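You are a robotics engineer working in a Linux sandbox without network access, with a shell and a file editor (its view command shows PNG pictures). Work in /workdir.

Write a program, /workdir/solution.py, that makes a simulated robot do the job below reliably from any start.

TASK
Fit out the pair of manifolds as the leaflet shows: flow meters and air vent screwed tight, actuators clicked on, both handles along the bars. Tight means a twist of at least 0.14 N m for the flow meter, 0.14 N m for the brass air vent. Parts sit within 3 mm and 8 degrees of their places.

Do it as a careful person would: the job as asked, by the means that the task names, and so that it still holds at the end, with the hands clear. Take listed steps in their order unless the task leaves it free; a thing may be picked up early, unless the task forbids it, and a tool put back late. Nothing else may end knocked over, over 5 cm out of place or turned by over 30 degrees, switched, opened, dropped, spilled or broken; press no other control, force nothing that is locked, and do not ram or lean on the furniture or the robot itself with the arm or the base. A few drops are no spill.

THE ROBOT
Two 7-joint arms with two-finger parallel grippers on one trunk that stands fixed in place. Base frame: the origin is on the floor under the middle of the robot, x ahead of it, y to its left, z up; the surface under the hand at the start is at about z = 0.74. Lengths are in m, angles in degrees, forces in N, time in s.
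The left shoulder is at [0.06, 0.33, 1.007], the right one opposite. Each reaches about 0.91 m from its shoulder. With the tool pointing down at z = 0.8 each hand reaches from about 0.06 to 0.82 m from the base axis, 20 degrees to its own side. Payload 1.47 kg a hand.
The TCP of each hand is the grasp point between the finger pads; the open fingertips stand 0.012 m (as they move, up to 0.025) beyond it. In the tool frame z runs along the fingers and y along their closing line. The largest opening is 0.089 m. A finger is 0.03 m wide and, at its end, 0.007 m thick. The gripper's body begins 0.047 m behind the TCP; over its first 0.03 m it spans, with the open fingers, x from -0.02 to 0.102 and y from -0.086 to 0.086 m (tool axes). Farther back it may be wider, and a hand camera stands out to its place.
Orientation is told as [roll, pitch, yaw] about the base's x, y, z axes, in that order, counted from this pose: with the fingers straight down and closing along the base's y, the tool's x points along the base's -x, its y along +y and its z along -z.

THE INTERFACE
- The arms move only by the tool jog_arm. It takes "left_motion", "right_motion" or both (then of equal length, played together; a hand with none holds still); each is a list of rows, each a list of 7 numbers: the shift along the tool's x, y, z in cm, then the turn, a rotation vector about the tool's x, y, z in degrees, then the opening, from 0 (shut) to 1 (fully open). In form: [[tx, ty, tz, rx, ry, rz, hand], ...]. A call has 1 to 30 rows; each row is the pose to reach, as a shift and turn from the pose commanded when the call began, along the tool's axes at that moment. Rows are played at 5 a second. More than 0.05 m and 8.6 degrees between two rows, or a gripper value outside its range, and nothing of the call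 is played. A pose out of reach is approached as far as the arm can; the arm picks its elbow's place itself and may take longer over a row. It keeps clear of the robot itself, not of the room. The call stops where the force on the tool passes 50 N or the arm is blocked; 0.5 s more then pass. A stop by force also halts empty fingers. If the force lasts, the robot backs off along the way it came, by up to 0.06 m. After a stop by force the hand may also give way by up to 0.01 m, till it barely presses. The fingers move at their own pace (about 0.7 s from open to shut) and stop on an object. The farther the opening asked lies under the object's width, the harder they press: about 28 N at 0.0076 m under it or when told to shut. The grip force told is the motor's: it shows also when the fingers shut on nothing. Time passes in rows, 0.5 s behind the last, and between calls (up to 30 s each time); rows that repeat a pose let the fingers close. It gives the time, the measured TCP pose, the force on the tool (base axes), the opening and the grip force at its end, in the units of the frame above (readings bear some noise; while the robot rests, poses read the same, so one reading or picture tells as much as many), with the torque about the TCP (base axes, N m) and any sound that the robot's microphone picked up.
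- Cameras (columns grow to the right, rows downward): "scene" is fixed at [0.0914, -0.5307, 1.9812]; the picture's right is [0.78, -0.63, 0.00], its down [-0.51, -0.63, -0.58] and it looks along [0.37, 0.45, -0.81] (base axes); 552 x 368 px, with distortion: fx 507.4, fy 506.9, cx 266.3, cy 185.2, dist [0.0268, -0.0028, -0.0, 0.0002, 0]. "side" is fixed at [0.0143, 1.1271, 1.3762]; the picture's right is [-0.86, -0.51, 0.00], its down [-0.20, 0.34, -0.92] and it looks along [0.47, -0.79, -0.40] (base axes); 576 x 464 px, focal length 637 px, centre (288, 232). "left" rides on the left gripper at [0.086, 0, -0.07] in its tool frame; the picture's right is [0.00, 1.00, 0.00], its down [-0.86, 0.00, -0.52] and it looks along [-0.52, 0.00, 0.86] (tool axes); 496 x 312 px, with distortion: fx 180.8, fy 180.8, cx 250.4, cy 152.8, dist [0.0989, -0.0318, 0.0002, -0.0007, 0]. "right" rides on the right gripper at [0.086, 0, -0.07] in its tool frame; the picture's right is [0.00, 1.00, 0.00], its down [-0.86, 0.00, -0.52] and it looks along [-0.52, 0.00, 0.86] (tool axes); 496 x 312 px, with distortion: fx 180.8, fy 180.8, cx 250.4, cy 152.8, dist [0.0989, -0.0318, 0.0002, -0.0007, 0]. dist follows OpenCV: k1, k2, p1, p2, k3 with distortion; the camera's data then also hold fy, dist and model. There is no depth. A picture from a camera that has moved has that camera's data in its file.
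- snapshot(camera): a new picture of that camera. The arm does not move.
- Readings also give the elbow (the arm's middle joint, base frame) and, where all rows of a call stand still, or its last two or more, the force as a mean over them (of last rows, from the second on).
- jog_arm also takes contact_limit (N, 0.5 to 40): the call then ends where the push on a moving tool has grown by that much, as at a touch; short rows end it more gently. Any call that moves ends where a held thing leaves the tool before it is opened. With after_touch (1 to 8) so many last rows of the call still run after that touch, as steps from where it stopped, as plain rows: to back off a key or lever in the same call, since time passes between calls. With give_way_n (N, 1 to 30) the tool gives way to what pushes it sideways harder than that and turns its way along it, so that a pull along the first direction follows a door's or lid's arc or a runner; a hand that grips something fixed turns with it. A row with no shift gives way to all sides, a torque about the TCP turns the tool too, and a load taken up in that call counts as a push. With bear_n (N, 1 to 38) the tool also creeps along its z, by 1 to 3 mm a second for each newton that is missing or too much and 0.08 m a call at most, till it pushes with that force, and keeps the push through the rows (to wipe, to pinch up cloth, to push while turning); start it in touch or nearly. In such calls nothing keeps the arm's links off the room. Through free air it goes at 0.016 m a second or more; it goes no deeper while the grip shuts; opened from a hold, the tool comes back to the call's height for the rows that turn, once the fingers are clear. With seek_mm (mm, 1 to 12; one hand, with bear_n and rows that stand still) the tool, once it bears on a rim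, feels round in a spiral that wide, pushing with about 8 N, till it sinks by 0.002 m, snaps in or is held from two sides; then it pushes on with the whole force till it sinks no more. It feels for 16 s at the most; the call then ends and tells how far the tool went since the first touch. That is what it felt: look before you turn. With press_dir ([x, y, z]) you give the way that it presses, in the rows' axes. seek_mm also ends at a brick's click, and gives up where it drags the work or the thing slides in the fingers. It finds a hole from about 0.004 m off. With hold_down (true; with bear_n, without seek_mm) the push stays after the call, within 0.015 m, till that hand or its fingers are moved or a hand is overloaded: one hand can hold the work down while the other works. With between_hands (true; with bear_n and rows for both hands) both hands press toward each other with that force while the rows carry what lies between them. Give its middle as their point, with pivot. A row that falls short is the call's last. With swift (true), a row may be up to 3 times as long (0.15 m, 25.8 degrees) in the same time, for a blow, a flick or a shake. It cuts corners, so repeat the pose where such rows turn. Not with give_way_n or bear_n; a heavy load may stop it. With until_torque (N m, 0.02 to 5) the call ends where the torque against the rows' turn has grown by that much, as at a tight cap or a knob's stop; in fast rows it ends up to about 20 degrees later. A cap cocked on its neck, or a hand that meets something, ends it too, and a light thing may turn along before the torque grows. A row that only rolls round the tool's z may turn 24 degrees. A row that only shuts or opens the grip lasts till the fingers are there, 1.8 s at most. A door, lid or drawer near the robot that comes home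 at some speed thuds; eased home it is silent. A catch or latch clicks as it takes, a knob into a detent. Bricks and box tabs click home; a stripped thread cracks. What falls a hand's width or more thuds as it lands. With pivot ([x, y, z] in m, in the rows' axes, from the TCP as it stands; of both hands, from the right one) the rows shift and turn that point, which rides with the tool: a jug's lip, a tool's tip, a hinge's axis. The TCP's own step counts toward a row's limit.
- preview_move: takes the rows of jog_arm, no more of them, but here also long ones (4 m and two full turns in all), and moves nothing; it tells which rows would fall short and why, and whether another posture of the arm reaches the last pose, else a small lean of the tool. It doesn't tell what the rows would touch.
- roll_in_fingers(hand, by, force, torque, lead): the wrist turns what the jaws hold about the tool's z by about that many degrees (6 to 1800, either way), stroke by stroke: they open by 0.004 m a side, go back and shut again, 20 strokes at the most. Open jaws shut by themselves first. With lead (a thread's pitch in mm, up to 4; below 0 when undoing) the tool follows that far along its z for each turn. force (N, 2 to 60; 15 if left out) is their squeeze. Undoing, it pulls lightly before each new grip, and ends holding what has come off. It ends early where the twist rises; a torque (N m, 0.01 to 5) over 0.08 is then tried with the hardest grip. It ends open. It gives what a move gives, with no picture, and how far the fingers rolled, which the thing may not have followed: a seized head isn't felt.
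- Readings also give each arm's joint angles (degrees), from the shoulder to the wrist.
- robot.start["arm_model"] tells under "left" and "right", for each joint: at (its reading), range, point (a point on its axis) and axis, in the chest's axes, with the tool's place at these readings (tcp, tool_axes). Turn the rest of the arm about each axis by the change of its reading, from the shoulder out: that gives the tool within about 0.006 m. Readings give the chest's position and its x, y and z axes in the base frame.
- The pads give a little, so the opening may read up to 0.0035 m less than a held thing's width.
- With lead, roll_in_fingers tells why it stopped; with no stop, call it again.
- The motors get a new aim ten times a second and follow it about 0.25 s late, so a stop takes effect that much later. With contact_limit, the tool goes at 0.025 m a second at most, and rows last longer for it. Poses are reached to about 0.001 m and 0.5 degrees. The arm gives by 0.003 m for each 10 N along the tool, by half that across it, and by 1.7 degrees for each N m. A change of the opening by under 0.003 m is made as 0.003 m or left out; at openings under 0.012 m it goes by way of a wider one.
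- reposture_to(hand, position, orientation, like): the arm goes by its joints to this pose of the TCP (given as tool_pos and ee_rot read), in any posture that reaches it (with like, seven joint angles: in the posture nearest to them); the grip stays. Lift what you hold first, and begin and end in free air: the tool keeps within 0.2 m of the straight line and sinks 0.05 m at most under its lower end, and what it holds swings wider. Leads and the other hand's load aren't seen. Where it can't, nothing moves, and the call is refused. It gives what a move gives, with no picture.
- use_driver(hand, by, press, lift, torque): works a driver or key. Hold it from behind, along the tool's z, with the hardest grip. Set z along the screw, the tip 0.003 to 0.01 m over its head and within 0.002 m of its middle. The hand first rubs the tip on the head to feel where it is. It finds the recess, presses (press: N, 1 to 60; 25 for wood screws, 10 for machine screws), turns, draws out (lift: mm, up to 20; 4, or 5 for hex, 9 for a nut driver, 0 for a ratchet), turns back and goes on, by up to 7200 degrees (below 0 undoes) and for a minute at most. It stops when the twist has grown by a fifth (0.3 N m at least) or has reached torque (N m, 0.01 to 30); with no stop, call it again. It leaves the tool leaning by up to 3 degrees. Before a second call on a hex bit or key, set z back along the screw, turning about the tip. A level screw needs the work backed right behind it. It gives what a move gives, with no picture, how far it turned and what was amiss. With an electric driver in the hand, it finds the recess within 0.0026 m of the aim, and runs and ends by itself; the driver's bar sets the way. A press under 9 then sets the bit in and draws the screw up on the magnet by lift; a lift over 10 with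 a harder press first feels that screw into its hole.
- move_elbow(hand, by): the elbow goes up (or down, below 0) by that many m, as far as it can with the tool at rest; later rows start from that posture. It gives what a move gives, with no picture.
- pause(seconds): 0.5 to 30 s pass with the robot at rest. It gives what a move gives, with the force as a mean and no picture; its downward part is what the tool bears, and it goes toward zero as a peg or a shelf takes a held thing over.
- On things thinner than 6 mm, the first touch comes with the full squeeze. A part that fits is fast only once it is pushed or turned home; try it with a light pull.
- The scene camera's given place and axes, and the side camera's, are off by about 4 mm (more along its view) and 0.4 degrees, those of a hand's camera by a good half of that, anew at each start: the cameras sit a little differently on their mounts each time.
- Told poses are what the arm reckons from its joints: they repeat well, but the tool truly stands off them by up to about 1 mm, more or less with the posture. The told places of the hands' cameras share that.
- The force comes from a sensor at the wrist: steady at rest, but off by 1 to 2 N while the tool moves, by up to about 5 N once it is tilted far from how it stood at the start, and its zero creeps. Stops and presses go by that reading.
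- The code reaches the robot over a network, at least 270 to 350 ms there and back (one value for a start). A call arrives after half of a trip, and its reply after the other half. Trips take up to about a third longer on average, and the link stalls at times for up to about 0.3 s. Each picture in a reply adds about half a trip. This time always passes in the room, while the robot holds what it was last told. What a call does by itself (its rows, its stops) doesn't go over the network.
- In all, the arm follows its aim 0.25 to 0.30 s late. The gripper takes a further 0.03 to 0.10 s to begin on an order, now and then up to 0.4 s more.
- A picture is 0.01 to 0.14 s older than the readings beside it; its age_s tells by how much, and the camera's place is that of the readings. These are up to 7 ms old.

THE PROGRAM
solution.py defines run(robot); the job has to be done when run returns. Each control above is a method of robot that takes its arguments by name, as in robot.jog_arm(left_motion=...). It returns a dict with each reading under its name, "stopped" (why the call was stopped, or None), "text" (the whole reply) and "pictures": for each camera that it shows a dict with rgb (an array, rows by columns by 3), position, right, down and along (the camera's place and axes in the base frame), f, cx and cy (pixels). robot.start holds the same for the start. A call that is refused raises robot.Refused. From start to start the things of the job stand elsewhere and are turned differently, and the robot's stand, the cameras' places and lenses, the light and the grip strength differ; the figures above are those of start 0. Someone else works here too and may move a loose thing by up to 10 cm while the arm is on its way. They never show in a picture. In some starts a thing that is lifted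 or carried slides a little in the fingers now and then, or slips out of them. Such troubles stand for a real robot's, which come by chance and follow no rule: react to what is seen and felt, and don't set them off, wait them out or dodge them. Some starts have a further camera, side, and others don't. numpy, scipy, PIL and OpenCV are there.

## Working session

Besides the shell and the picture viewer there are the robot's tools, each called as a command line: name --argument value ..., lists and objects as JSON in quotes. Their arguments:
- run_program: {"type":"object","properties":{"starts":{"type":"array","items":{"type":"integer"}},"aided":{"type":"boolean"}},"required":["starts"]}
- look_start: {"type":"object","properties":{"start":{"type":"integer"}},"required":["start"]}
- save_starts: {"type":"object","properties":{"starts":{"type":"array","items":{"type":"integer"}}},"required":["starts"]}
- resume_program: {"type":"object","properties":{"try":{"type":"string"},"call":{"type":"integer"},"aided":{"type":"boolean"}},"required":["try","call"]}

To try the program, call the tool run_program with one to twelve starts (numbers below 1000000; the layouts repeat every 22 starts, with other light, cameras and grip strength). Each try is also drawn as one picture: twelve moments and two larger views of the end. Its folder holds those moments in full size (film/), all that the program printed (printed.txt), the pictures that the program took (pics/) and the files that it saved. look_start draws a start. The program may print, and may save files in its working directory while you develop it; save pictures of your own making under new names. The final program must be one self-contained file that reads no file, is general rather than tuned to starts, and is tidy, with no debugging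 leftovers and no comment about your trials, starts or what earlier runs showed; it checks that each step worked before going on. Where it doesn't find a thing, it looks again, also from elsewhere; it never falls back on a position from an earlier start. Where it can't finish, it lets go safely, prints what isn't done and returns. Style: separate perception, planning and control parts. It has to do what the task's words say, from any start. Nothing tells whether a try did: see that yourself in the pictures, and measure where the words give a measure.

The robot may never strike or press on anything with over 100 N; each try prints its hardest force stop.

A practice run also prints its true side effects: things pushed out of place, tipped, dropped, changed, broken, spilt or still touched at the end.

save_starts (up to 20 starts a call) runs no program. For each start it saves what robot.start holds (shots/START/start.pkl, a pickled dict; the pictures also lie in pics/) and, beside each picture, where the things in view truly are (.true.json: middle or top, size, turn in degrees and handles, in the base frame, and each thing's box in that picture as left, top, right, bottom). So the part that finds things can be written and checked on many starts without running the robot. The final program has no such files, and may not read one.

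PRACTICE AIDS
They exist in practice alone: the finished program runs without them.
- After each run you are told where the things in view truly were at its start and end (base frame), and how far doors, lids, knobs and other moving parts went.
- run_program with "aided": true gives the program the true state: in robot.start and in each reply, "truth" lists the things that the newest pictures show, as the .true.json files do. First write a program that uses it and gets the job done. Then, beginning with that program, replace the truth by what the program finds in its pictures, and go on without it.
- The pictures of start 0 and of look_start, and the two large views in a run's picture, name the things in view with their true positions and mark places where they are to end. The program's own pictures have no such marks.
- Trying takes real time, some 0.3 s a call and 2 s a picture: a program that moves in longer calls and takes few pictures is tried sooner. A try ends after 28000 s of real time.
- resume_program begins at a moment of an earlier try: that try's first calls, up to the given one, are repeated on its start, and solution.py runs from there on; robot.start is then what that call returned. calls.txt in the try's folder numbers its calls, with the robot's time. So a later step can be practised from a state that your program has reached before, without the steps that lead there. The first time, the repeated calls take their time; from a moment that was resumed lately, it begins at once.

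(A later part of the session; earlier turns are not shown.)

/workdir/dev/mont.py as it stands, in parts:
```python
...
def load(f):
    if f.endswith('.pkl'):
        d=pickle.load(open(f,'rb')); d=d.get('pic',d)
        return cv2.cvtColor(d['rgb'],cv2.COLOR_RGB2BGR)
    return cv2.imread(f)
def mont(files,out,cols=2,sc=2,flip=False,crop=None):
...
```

run_program --starts '[33,34,35,36,37,38,39,40,41,42,43]' --aided true

```text
start 33: the program ran to its end; ended at 60 s after 33 calls; force stops 0; side effects: none; picture: runs/013_start33/film.png
truly, at the start (base frame, m): red lock ring middle [0.736, 0.252, 0.747], turned -61.0 degrees; red lock ring middle [0.741, 0.338, 0.747], turned -99.0 degrees; red lock ring middle [0.878, 0.285, 0.747], turned -108.0 degrees; red lock ring middle [0.807, 0.368, 0.747], turned -105.0 degrees; red thermometer middle [0.61, -0.367, 0.764], turned -119.0 degrees; red butterfly handle middle [0.657, 0.422, 0.752], turned 13.0 degrees; blue thermometer middle [0.644, -0.306, 0.764], turned -119.0 degrees; blue butterfly handle middle [0.747, 0.47, 0.752], turned -20.0 degrees; flow meter middle [0.527, -0.24, 0.785], turned -119.0 degrees; valve actuator middle [0.589, 0.29, 0.766], turned -61.0 degrees; flow meter middle [0.583, -0.271, 0.785], turned -104.0 degrees; valve actuator middle [0.534, 0.389, 0.766], turned -113.0 degrees; flow meter middle [0.492, -0.301, 0.785], turned -89.0 degrees; valve actuator middle [0.667, 0.258, 0.766], turned -83.0 degrees; flow meter middle [0.549, -0.332, 0.785], turned -74.0 degrees; valve actuator middle [0.656, 0.335, 0.766], turned -80.0 degrees
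truly, at the end (base frame, m): red lock ring middle [0.736, 0.252, 0.747], turned -61.0 degrees; red lock ring middle [0.741, 0.338, 0.747], turned -99.0 degrees; red lock ring middle [0.878, 0.285, 0.747], turned -108.0 degrees; red lock ring middle [0.807, 0.368, 0.747], turned -105.0 degrees; red thermometer middle [0.61, -0.367, 0.764], turned -119.0 degrees; red butterfly handle middle [0.657, 0.422, 0.752], turned 13.0 degrees; blue thermometer middle [0.644, -0.306, 0.764], turned -119.0 degrees; blue butterfly handle middle [0.747, 0.47, 0.752], turned -20.0 degrees; flow meter middle [0.527, -0.24, 0.785], turned -119.0 degrees; valve actuator middle [0.589, 0.29, 0.766], turned -61.0 degrees; flow meter middle [0.583, -0.271, 0.785], turned -104.0 degrees; valve actuator middle [0.534, 0.389, 0.766], turned -113.0 degrees; flow meter middle [0.492, -0.301, 0.785], turned -89.0 degrees; valve actuator middle [0.667, 0.258, 0.766], turned -83.0 degrees; flow meter middle [0.549, -0.332, 0.785], turned -74.0 degrees; valve actuator middle [0.656, 0.335, 0.766], turned -80.0 degrees

start 34: the program ran to its end; ended at 62 s after 33 calls; force stops 0; side effects: none; picture: runs/013_start34/film.png
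truly, at the start (base frame, m): red lock ring middle [0.617, 0.208, 0.747], turned -67.0 degrees; red lock ring middle [0.669, 0.307, 0.747], turned -118.0 degrees; red lock ring middle [0.706, 0.245, 0.747], turned -86.0 degrees; red lock ring middle [0.872, 0.25, 0.747], turned -52.0 degrees; red thermometer middle [0.636, -0.441, 0.764], turned -105.0 degrees; red butterfly handle middle [0.585, 0.397, 0.752], turned 23.0 degrees; blue thermometer middle [0.654, -0.373, 0.764], turned -105.0 degrees; blue butterfly handle middle [0.692, 0.416, 0.752], turned 22.0 degrees; flow meter middle [0.523, -0.339, 0.785], turned -105.0 degrees; valve actuator middle [0.5, 0.252, 0.766], turned -105.0 degrees; flow meter middle [0.586, -0.355, 0.785], turned -90.0 degrees; valve actuator middle [0.496, 0.337, 0.766], turned -100.0 degrees; flow meter middle [0.505, -0.407, 0.785], turned -75.0 degrees; valve actuator middle [0.732, 0.176, 0.766], turned -57.0 degrees; flow meter middle [0.568, -0.423, 0.785], turned -60.0 degrees; valve actuator middle [0.6, 0.299, 0.766], turned -67.0 degrees
truly, at the end (base frame, m): red lock ring middle [0.617, 0.208, 0.747], turned -67.0 degrees; red lock ring middle [0.669, 0.307, 0.747], turned -118.0 degrees; red lock ring middle [0.706, 0.245, 0.747], turned -86.0 degrees; red lock ring middle [0.872, 0.25, 0.747], turned -52.0 degrees; red thermometer middle [0.636, -0.441, 0.764], turned -105.0 degrees; red butterfly handle middle [0.585, 0.397, 0.752], turned 23.0 degrees; blue thermometer middle [0.654, -0.373, 0.764], turned -105.0 degrees; blue butterfly handle middle [0.692, 0.416, 0.752], turned 22.0 degrees; flow meter middle [0.523, -0.339, 0.785], turned -105.0 degrees; valve actuator middle [0.5, 0.252, 0.766],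 turned -105.0 degrees; flow meter middle [0.586, -0.355, 0.785], turned -90.0 degrees; valve actuator middle [0.496, 0.337, 0.766], turned -100.0 degrees; flow meter middle [0.505, -0.407, 0.785], turned -75.0 degrees; valve actuator middle [0.732, 0.176, 0.766], turned -57.0 degrees; flow meter middle [0.568, -0.423, 0.785], turned -60.0 degrees; valve actuator middle [0.6, 0.299, 0.766], turned -67.0 degrees

start 35: the program ran to its end; ended at 63 s after 33 calls; force stops 0; side effects: none; picture: runs/013_start35/film.png
truly, at the start (base frame, m): red lock ring middle [0.728, 0.346, 0.747], turned -99.0 degrees; red lock ring middle [0.646, 0.486, 0.747], turned -120.0 degrees; red lock ring middle [0.786, 0.445, 0.747], turned -79.0 degrees; red lock ring middle [0.721, 0.441, 0.747], turned -88.0 degrees; red thermometer middle [0.617, -0.23, 0.764], turned -89.0 degrees; red butterfly handle middle [0.599, 0.592, 0.752], turned -39.0 degrees; blue thermometer middle [0.616, -0.16, 0.764], turned -89.0 degrees; blue butterfly handle middle [0.724, 0.612, 0.752], turned 35.0 degrees; flow meter middle [0.481, -0.161, 0.785], turned -89.0 degrees; valve actuator middle [0.491, 0.379, 0.766], turned -60.0 degrees; flow meter middle [0.546, -0.161, 0.785], turned -74.0 degrees; valve actuator middle [0.539, 0.454, 0.766], turned -120.0 degrees; flow meter middle [0.482, -0.231, 0.785], turned -59.0 degrees; valve actuator middle [0.612, 0.411, 0.766], turned -75.0 degrees; flow meter middle [0.547, -0.231, 0.785], turned -44.0 degrees; valve actuator middle [0.515, 0.554, 0.766], turned -72.0 degrees
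truly, at the end (base frame, m): red lock ring middle [0.728, 0.346, 0.747], turned -99.0 degrees; red lock ring middle [0.646, 0.486, 0.747], turned -120.0 degrees; red lock ring middle [0.786, 0.445, 0.747], turned -79.0 degrees; red lock ring middle [0.721, 0.441, 0.747], turned -88.0 degrees; red thermometer middle [0.617, -0.23, 0.764], turned -89.0 degrees; red butterfly handle middle [0.599, 0.592, 0.752], turned -39.0 degrees; blue thermometer middle [0.616, -0.16, 0.764], turned -89.0 degrees; blue butterfly handle middle [0.724, 0.612, 0.752], turned 35.0 degrees; flow meter middle [0.481, -0.161, 0.785], turned -89.0 degrees; valve actuator middle [0.491, 0.379, 0.766], turned -60.0 degrees; flow meter middle [0.546, -0.161, 0.785], turned -74.0 degrees; valve actuator middle [0.539, 0.454, 0.766], turned -120.0 degrees; flow meter middle [0.482, -0.231, 0.785], turned -59.0 degrees; valve actuator middle [0.612, 0.411, 0.766], turned -75.0 degrees; flow meter middle [0.547, -0.231, 0.785], turned -44.0 degrees; valve actuator middle [0.515, 0.554, 0.766], turned -72.0 degrees

start 36: the program ran to its end; ended at 62 s after 33 calls; force stops 0; side effects: none; picture: runs/013_start36/film.png
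truly, at the start (base frame, m): red lock ring middle [0.782, 0.33, 0.747], turned -97.0 degrees; red lock ring middle [0.742, 0.474, 0.747], turned -105.0 degrees; red lock ring middle [0.849, 0.393, 0.747], turned -119.0 degrees; red lock ring middle [0.765, 0.407, 0.747], turned -117.0 degrees; red thermometer middle [0.628, -0.269, 0.764], turned -93.0 degrees; red butterfly handle middle [0.646, 0.501, 0.752], turned -33.0 degrees; blue thermometer middle [0.632, -0.2, 0.764], turned -93.0 degrees; blue butterfly handle middle [0.74, 0.552, 0.752], turned 7.0 degrees; flow meter middle [0.497, -0.192, 0.785], turned -93.0 degrees; valve actuator middle [0.513, 0.35, 0.766], turned -60.0 degrees; flow meter middle [0.562, -0.196, 0.785], turned -78.0 degrees; valve actuator middle [0.562, 0.512, 0.766], turned -102.0 degrees; flow meter middle [0.493, -0.262, 0.785], turned -63.0 degrees; valve actuator middle [0.593, 0.408, 0.766], turned -64.0 degrees; flow meter middle [0.558, -0.265, 0.785], turned -48.0 degrees; valve actuator middle [0.667, 0.421, 0.766], turned -63.0 degrees
truly, at the end (base frame, m): red lock ring middle [0.782, 0.33, 0.747], turned -97.0 degrees; red lock ring middle [0.742, 0.474, 0.747], turned -105.0 degrees; red lock ring middle [0.849, 0.393, 0.747], turned -119.0 degrees; red lock ring middle [0.765, 0.407, 0.747], turned -117.0 degrees; red thermometer middle [0.628, -0.269, 0.764], turned -93.0 degrees; red butterfly handle middle [0.646, 0.501, 0.752], turned -33.0 degrees; blue thermometer middle [0.632, -0.2, 0.764], turned -93.0 degrees; blue butterfly handle middle [0.74, 0.552, 0.752], turned 7.0 degrees; flow meter middle [0.497, -0.192, 0.785], turned -93.0 degrees; valve actuator middle [0.513, 0.35, 0.766], turned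 -60.0 degrees; flow meter middle [0.562, -0.196, 0.785], turned -78.0 degrees; valve actuator middle [0.562, 0.512, 0.766], turned -102.0 degrees; flow meter middle [0.493, -0.262, 0.785], turned -63.0 degrees; valve actuator middle [0.593, 0.408, 0.766], turned -64.0 degrees; flow meter middle [0.558, -0.265, 0.785], turned -48.0 degrees; valve actuator middle [0.667, 0.421, 0.766], turned -63.0 degrees

start 37: the program ran to its end; ended at 64 s after 33 calls; force stops 0; side effects: none; picture: runs/013_start37/film.png
truly, at the start (base frame, m): red lock ring middle [0.778, 0.23, 0.747], turned -81.0 degrees; red lock ring middle [0.857, 0.296, 0.747], turned -125.0 degrees; red lock ring middle [0.734, 0.363, 0.747], turned -73.0 degrees; red lock ring middle [0.851, 0.373, 0.747], turned -96.0 degrees; red thermometer middle [0.659, -0.389, 0.764], turned -106.0 degrees; red butterfly handle middle [0.509, 0.428, 0.752], turned -15.0 degrees; blue thermometer middle [0.678, -0.322, 0.764], turned -106.0 degrees; blue butterfly handle middle [0.706, 0.45, 0.752], turned -26.0 degrees; flow meter middle [0.549, -0.285, 0.785], turned -106.0 degrees; valve actuator middle [0.473, 0.185, 0.766], turned -101.0 degrees; flow meter middle [0.611, -0.303, 0.785], turned -91.0 degrees; valve actuator middle [0.52, 0.255, 0.766], turned -69.0 degrees; flow meter middle [0.529, -0.352, 0.785], turned -76.0 degrees; valve actuator middle [0.671, 0.296, 0.766], turned -92.0 degrees; flow meter middle [0.592, -0.37, 0.785], turned -61.0 degrees; valve actuator middle [0.581, 0.379, 0.766], turned -92.0 degrees
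truly, at the end (base frame, m): red lock ring middle [0.778, 0.23, 0.747], turned -81.0 degrees; red lock ring middle [0.857, 0.296, 0.747], turned -125.0 degrees; red lock ring middle [0.734, 0.363, 0.747], turned -73.0 degrees; red lock ring middle [0.851, 0.373, 0.747], turned -96.0 degrees; red thermometer middle [0.659, -0.389, 0.764], turned -106.0 degrees; red butterfly handle middle [0.509, 0.428, 0.752], turned -15.0 degrees; blue thermometer middle [0.678, -0.322, 0.764], turned -106.0 degrees; blue butterfly handle middle [0.706, 0.45, 0.752], turned -26.0 degrees; flow meter middle [0.549, -0.285, 0.785], turned -106.0 degrees; valve actuator middle [0.473, 0.185, 0.766], turned -101.0 degrees; flow meter middle [0.611, -0.303, 0.785], turned -91.0 degrees; valve actuator middle [0.52, 0.255, 0.766], turned -69.0 degrees; flow meter middle [0.529, -0.352, 0.785], turned -76.0 degrees; valve actuator middle [0.671, 0.296, 0.766], turned -92.0 degrees; flow meter middle [0.592, -0.37, 0.785], turned -61.0 degrees; valve actuator middle [0.581, 0.379, 0.766], turned -92.0 degrees

start 38: the program ran to its end; ended at 63 s after 33 calls; force stops 0; side effects: none; picture: runs/013_start38/film.png
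truly, at the start (base frame, m): red lock ring middle [0.69, 0.285, 0.747], turned -83.0 degrees; red lock ring middle [0.705, 0.339, 0.747], turned -100.0 degrees; red lock ring middle [0.77, 0.273, 0.747], turned -88.0 degrees; red lock ring middle [0.764, 0.404, 0.747], turned -72.0 degrees; red thermometer middle [0.836, -0.368, 0.764], turned -89.0 degrees; red butterfly handle middle [0.623, 0.457, 0.752], turned 7.0 degrees; blue thermometer middle [0.835, -0.298, 0.764], turned -89.0 degrees; blue butterfly handle middle [0.721, 0.463, 0.752], turned -19.0 degrees; flow meter middle [0.7, -0.301, 0.785], turned -89.0 degrees; valve actuator middle [0.449, 0.281, 0.766], turned -52.0 degrees; flow meter middle [0.765, -0.3, 0.785], turned -74.0 degrees; valve actuator middle [0.504, 0.398, 0.766], turned -51.0 degrees; flow meter middle [0.701, -0.371, 0.785], turned -59.0 degrees; valve actuator middle [0.775, 0.204, 0.766], turned -127.0 degrees; flow meter middle [0.766, -0.37, 0.785], turned -44.0 degrees; valve actuator middle [0.621, 0.286, 0.766], turned -126.0 degrees
truly, at the end (base frame, m): red lock ring middle [0.69, 0.285, 0.747], turned -83.0 degrees; red lock ring middle [0.705, 0.339, 0.747], turned -100.0 degrees; red lock ring middle [0.77, 0.273, 0.747], turned -88.0 degrees; red lock ring middle [0.764, 0.404, 0.747], turned -72.0 degrees; red thermometer middle [0.836, -0.368, 0.764], turned -89.0 degrees; red butterfly handle middle [0.623, 0.457, 0.752], turned 7.0 degrees; blue thermometer middle [0.835, -0.298, 0.764], turned -89.0 degrees; blue butterfly handle middle [0.721, 0.463, 0.752], turned -19.0 degrees; flow meter middle [0.7, -0.301, 0.785], turned -89.0 degrees; valve actuator middle [0.449, 0.281, 0.766], turned -52.0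 degrees; flow meter middle [0.765, -0.3, 0.785], turned -74.0 degrees; valve actuator middle [0.504, 0.398, 0.766], turned -51.0 degrees; flow meter middle [0.701, -0.371, 0.785], turned -59.0 degrees; valve actuator middle [0.775, 0.204, 0.766], turned -127.0 degrees; flow meter middle [0.766, -0.37, 0.785], turned -44.0 degrees; valve actuator middle [0.621, 0.286, 0.766], turned -126.0 degrees

start 39: the program ran to its end; ended at 61 s after 33 calls; force stops 0; side effects: none; picture: runs/013_start39/film.png
truly, at the start (base frame, m): red lock ring middle [0.662, 0.296, 0.747], turned -78.0 degrees; red lock ring middle [0.744, 0.383, 0.747], turned -87.0 degrees; red lock ring middle [0.781, 0.305, 0.747], turned -87.0 degrees; red lock ring middle [0.823, 0.362, 0.747], turned -103.0 degrees; red thermometer middle [0.703, -0.373, 0.764], turned -78.0 degrees; red butterfly handle middle [0.541, 0.428, 0.752], turned 10.0 degrees; blue thermometer middle [0.688, -0.305, 0.764], turned -78.0 degrees; blue butterfly handle middle [0.681, 0.418, 0.752], turned -7.0 degrees; flow meter middle [0.556, -0.332, 0.785], turned -78.0 degrees; valve actuator middle [0.522, 0.25, 0.766], turned -121.0 degrees; flow meter middle [0.62, -0.319, 0.785], turned -63.0 degrees; valve actuator middle [0.504, 0.326, 0.766], turned -124.0 degrees; flow meter middle [0.57, -0.401, 0.785], turned -48.0 degrees; valve actuator middle [0.772, 0.2, 0.766], turned -86.0 degrees; flow meter middle [0.634, -0.387, 0.785], turned -33.0 degrees; valve actuator middle [0.601, 0.299, 0.766], turned -88.0 degrees
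truly, at the end (base frame, m): red lock ring middle [0.662, 0.296, 0.747], turned -78.0 degrees; red lock ring middle [0.744, 0.383, 0.747], turned -87.0 degrees; red lock ring middle [0.781, 0.305, 0.747], turned -87.0 degrees; red lock ring middle [0.823, 0.362, 0.747], turned -103.0 degrees; red thermometer middle [0.703, -0.373, 0.764], turned -78.0 degrees; red butterfly handle middle [0.541, 0.428, 0.752], turned 10.0 degrees; blue thermometer middle [0.688, -0.305, 0.764], turned -78.0 degrees; blue butterfly handle middle [0.681, 0.418, 0.752], turned -7.0 degrees; flow meter middle [0.556, -0.332, 0.785], turned -78.0 degrees; valve actuator middle [0.522, 0.25, 0.766], turned -121.0 degrees; flow meter middle [0.62, -0.319, 0.785], turned -63.0 degrees; valve actuator middle [0.504, 0.326, 0.766], turned -124.0 degrees; flow meter middle [0.57, -0.401, 0.785], turned -48.0 degrees; valve actuator middle [0.772, 0.2, 0.766], turned -86.0 degrees; flow meter middle [0.634, -0.387, 0.785], turned -33.0 degrees; valve actuator middle [0.601, 0.299, 0.766], turned -88.0 degrees

start 40: the program ran to its end; ended at 62 s after 33 calls; force stops 0; side effects: none; picture: runs/013_start40/film.png
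truly, at the start (base frame, m): red lock ring middle [0.731, 0.154, 0.747], turned -84.0 degrees; red lock ring middle [0.686, 0.352, 0.747], turned -70.0 degrees; red lock ring middle [0.794, 0.223, 0.747], turned -98.0 degrees; red lock ring middle [0.823, 0.284, 0.747], turned -59.0 degrees; red thermometer middle [0.584, -0.442, 0.764], turned -107.0 degrees; red butterfly handle middle [0.552, 0.38, 0.752], turned -8.0 degrees; blue thermometer middle [0.605, -0.376, 0.764], turned -107.0 degrees; blue butterfly handle middle [0.647, 0.419, 0.752], turned 3.0 degrees; flow meter middle [0.476, -0.335, 0.785], turned -107.0 degrees; valve actuator middle [0.473, 0.145, 0.766], turned -75.0 degrees; flow meter middle [0.538, -0.355, 0.785], turned -92.0 degrees; valve actuator middle [0.533, 0.237, 0.766], turned -78.0 degrees; flow meter middle [0.455, -0.402, 0.785], turned -77.0 degrees; valve actuator middle [0.605, 0.243, 0.766], turned -81.0 degrees; flow meter middle [0.517, -0.421, 0.785], turned -62.0 degrees; valve actuator middle [0.614, 0.31, 0.766], turned -96.0 degrees
truly, at the end (base frame, m): red lock ring middle [0.731, 0.154, 0.747], turned -84.0 degrees; red lock ring middle [0.686, 0.352, 0.747], turned -70.0 degrees; red lock ring middle [0.794, 0.223, 0.747], turned -98.0 degrees; red lock ring middle [0.823, 0.284, 0.747], turned -59.0 degrees; red thermometer middle [0.584, -0.442, 0.764], turned -107.0 degrees; red butterfly handle middle [0.552, 0.38, 0.752], turned -8.0 degrees; blue thermometer middle [0.605, -0.376, 0.764], turned -107.0 degrees; blue butterfly handle middle [0.647, 0.419, 0.752], turned 3.0 degrees; flow meter middle [0.476, -0.335, 0.785], turned -107.0 degrees; valve actuator middle [0.473, 0.145, 0.766],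 turned -75.0 degrees; flow meter middle [0.538, -0.355, 0.785], turned -92.0 degrees; valve actuator middle [0.533, 0.237, 0.766], turned -78.0 degrees; flow meter middle [0.455, -0.402, 0.785], turned -77.0 degrees; valve actuator middle [0.605, 0.243, 0.766], turned -81.0 degrees; flow meter middle [0.517, -0.421, 0.785], turned -62.0 degrees; valve actuator middle [0.614, 0.31, 0.766], turned -96.0 degrees

start 41: the program ran to its end; ended at 65 s after 33 calls; force stops 0; side effects: none; picture: runs/013_start41/film.png
truly, at the start (base frame, m): red lock ring middle [0.727, 0.296, 0.747], turned -88.0 degrees; red lock ring middle [0.738, 0.366, 0.747], turned -93.0 degrees; red lock ring middle [0.681, 0.362, 0.747], turned -99.0 degrees; red lock ring middle [0.88, 0.295, 0.747], turned -115.0 degrees; red thermometer middle [0.596, -0.33, 0.764], turned -104.0 degrees; red butterfly handle middle [0.543, 0.459, 0.752], turned -32.0 degrees; blue thermometer middle [0.613, -0.262, 0.764], turned -104.0 degrees; blue butterfly handle middle [0.863, 0.43, 0.752], turned -6.0 degrees; flow meter middle [0.482, -0.228, 0.785], turned -104.0 degrees; valve actuator middle [0.58, 0.255, 0.766], turned -84.0 degrees; flow meter middle [0.545, -0.244, 0.785], turned -89.0 degrees; valve actuator middle [0.475, 0.343, 0.766], turned -125.0 degrees; flow meter middle [0.465, -0.296, 0.785], turned -74.0 degrees; valve actuator middle [0.659, 0.282, 0.766], turned -60.0 degrees; flow meter middle [0.528, -0.312, 0.785], turned -59.0 degrees; valve actuator middle [0.597, 0.375, 0.766], turned -109.0 degrees
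truly, at the end (base frame, m): red lock ring middle [0.727, 0.296, 0.747], turned -88.0 degrees; red lock ring middle [0.738, 0.366, 0.747], turned -93.0 degrees; red lock ring middle [0.681, 0.362, 0.747], turned -99.0 degrees; red lock ring middle [0.88, 0.295, 0.747], turned -115.0 degrees; red thermometer middle [0.596, -0.33, 0.764], turned -104.0 degrees; red butterfly handle middle [0.543, 0.459, 0.752], turned -32.0 degrees; blue thermometer middle [0.613, -0.262, 0.764], turned -104.0 degrees; blue butterfly handle middle [0.863, 0.43, 0.752], turned -6.0 degrees; flow meter middle [0.482, -0.228, 0.785], turned -104.0 degrees; valve actuator middle [0.58, 0.255, 0.766], turned -84.0 degrees; flow meter middle [0.545, -0.244, 0.785], turned -89.0 degrees; valve actuator middle [0.475, 0.343, 0.766], turned -125.0 degrees; flow meter middle [0.465, -0.296, 0.785], turned -74.0 degrees; valve actuator middle [0.659, 0.282, 0.766], turned -60.0 degrees; flow meter middle [0.528, -0.312, 0.785], turned -59.0 degrees; valve actuator middle [0.597, 0.375, 0.766], turned -109.0 degrees

start 42: the program ran to its end; ended at 62 s after 33 calls; force stops 0; side effects: none; picture: runs/013_start42/film.png
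truly, at the start (base frame, m): red lock ring middle [0.727, 0.266, 0.747], turned -80.0 degrees; red lock ring middle [0.705, 0.367, 0.747], turned -112.0 degrees; red lock ring middle [0.877, 0.266, 0.747], turned -116.0 degrees; red lock ring middle [0.9, 0.322, 0.747], turned -91.0 degrees; red thermometer middle [0.595, -0.342, 0.764], turned -104.0 degrees; red butterfly handle middle [0.564, 0.421, 0.752], turned 10.0 degrees; blue thermometer middle [0.612, -0.274, 0.764], turned -104.0 degrees; blue butterfly handle middle [0.628, 0.479, 0.752], turned 1.0 degrees; flow meter middle [0.481, -0.242, 0.785], turned -104.0 degrees; valve actuator middle [0.518, 0.239, 0.766], turned -71.0 degrees; flow meter middle [0.544, -0.258, 0.785], turned -89.0 degrees; valve actuator middle [0.49, 0.349, 0.766], turned -120.0 degrees; flow meter middle [0.464, -0.31, 0.785], turned -74.0 degrees; valve actuator middle [0.665, 0.29, 0.766], turned -68.0 degrees; flow meter middle [0.527, -0.326, 0.785], turned -59.0 degrees; valve actuator middle [0.593, 0.361, 0.766], turned -81.0 degrees
truly, at the end (base frame, m): red lock ring middle [0.727, 0.266, 0.747], turned -80.0 degrees; red lock ring middle [0.705, 0.367, 0.747], turned -112.0 degrees; red lock ring middle [0.877, 0.266, 0.747], turned -116.0 degrees; red lock ring middle [0.9, 0.322, 0.747], turned -91.0 degrees; red thermometer middle [0.595, -0.342, 0.764], turned -104.0 degrees; red butterfly handle middle [0.564, 0.421, 0.752], turned 10.0 degrees; blue thermometer middle [0.612, -0.274, 0.764], turned -104.0 degrees; blue butterfly handle middle [0.628, 0.479, 0.752], turned 1.0 degrees; flow meter middle [0.481, -0.242, 0.785], turned -104.0 degrees; valve actuator middle [0.518, 0.239, 0.766],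 turned -71.0 degrees; flow meter middle [0.544, -0.258, 0.785], turned -89.0 degrees; valve actuator middle [0.49, 0.349, 0.766], turned -120.0 degrees; flow meter middle [0.464, -0.31, 0.785], turned -74.0 degrees; valve actuator middle [0.665, 0.29, 0.766], turned -68.0 degrees; flow meter middle [0.527, -0.326, 0.785], turned -59.0 degrees; valve actuator middle [0.593, 0.361, 0.766], turned -81.0 degrees

start 43: the program ran to its end; ended at 61 s after 33 calls; force stops 0; side effects: none; picture: runs/013_start43/film.png
truly, at the start (base frame, m): red lock ring middle [0.776, 0.241, 0.747], turned -87.0 degrees; red lock ring middle [0.744, 0.351, 0.747], turned -80.0 degrees; red lock ring middle [0.885, 0.284, 0.747], turned -83.0 degrees; red lock ring middle [0.898, 0.34, 0.747], turned -88.0 degrees; red thermometer middle [0.64, -0.396, 0.764], turned -106.0 degrees; red butterfly handle middle [0.563, 0.436, 0.752], turned -20.0 degrees; blue thermometer middle [0.659, -0.329, 0.764], turned -106.0 degrees; blue butterfly handle middle [0.791, 0.409, 0.752], turned 9.0 degrees; flow meter middle [0.529, -0.292, 0.785], turned -106.0 degrees; valve actuator middle [0.514, 0.31, 0.766], turned -68.0 degrees; flow meter middle [0.592, -0.31, 0.785], turned -91.0 degrees; valve actuator middle [0.592, 0.298, 0.766], turned -60.0 degrees; flow meter middle [0.51, -0.359, 0.785], turned -76.0 degrees; valve actuator middle [0.665, 0.295, 0.766], turned -90.0 degrees; flow meter middle [0.572, -0.377, 0.785], turned -61.0 degrees; valve actuator middle [0.617, 0.37, 0.766], turned -82.0 degrees
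truly, at the end (base frame, m): red lock ring middle [0.776, 0.241, 0.747], turned -87.0 degrees; red lock ring middle [0.744, 0.351, 0.747], turned -80.0 degrees; red lock ring middle [0.885, 0.284, 0.747], turned -83.0 degrees; red lock ring middle [0.898, 0.34, 0.747], turned -88.0 degrees; red thermometer middle [0.64, -0.396, 0.764], turned -106.0 degrees; red butterfly handle middle [0.563, 0.436, 0.752], turned -20.0 degrees; blue thermometer middle [0.659, -0.329, 0.764], turned -106.0 degrees; blue butterfly handle middle [0.791, 0.409, 0.752], turned 9.0 degrees; flow meter middle [0.529, -0.292, 0.785], turned -106.0 degrees; valve actuator middle [0.514, 0.31, 0.766], turned -68.0 degrees; flow meter middle [0.592, -0.31, 0.785], turned -91.0 degrees; valve actuator middle [0.592, 0.298, 0.766], turned -60.0 degrees; flow meter middle [0.51, -0.359, 0.785], turned -76.0 degrees; valve actuator middle [0.665, 0.295, 0.766], turned -90.0 degrees; flow meter middle [0.572, -0.377, 0.785], turned -61.0 degrees; valve actuator middle [0.617, 0.37, 0.766], turned -82.0 degrees
```

```bash
cd /workdir; cat runs/01[23]_*/printed.txt | head; python3 - <<'EOF'
import pickle,glob,cv2,numpy as np,sys
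sys.path.insert(0,'dev'); from mont import mont
fs=sorted(glob.glob('runs/01[23]_*/survey.pkl'))
ims=[pickle.load(open(f,'rb'))[0][6][1]['rgb'][...,::-1] for f in fs]
mont([np.ascontiguousarray(i) for i in ims[2:22]],'v/a.png',4,1.0)
EOF
```

```text
(no output)
```

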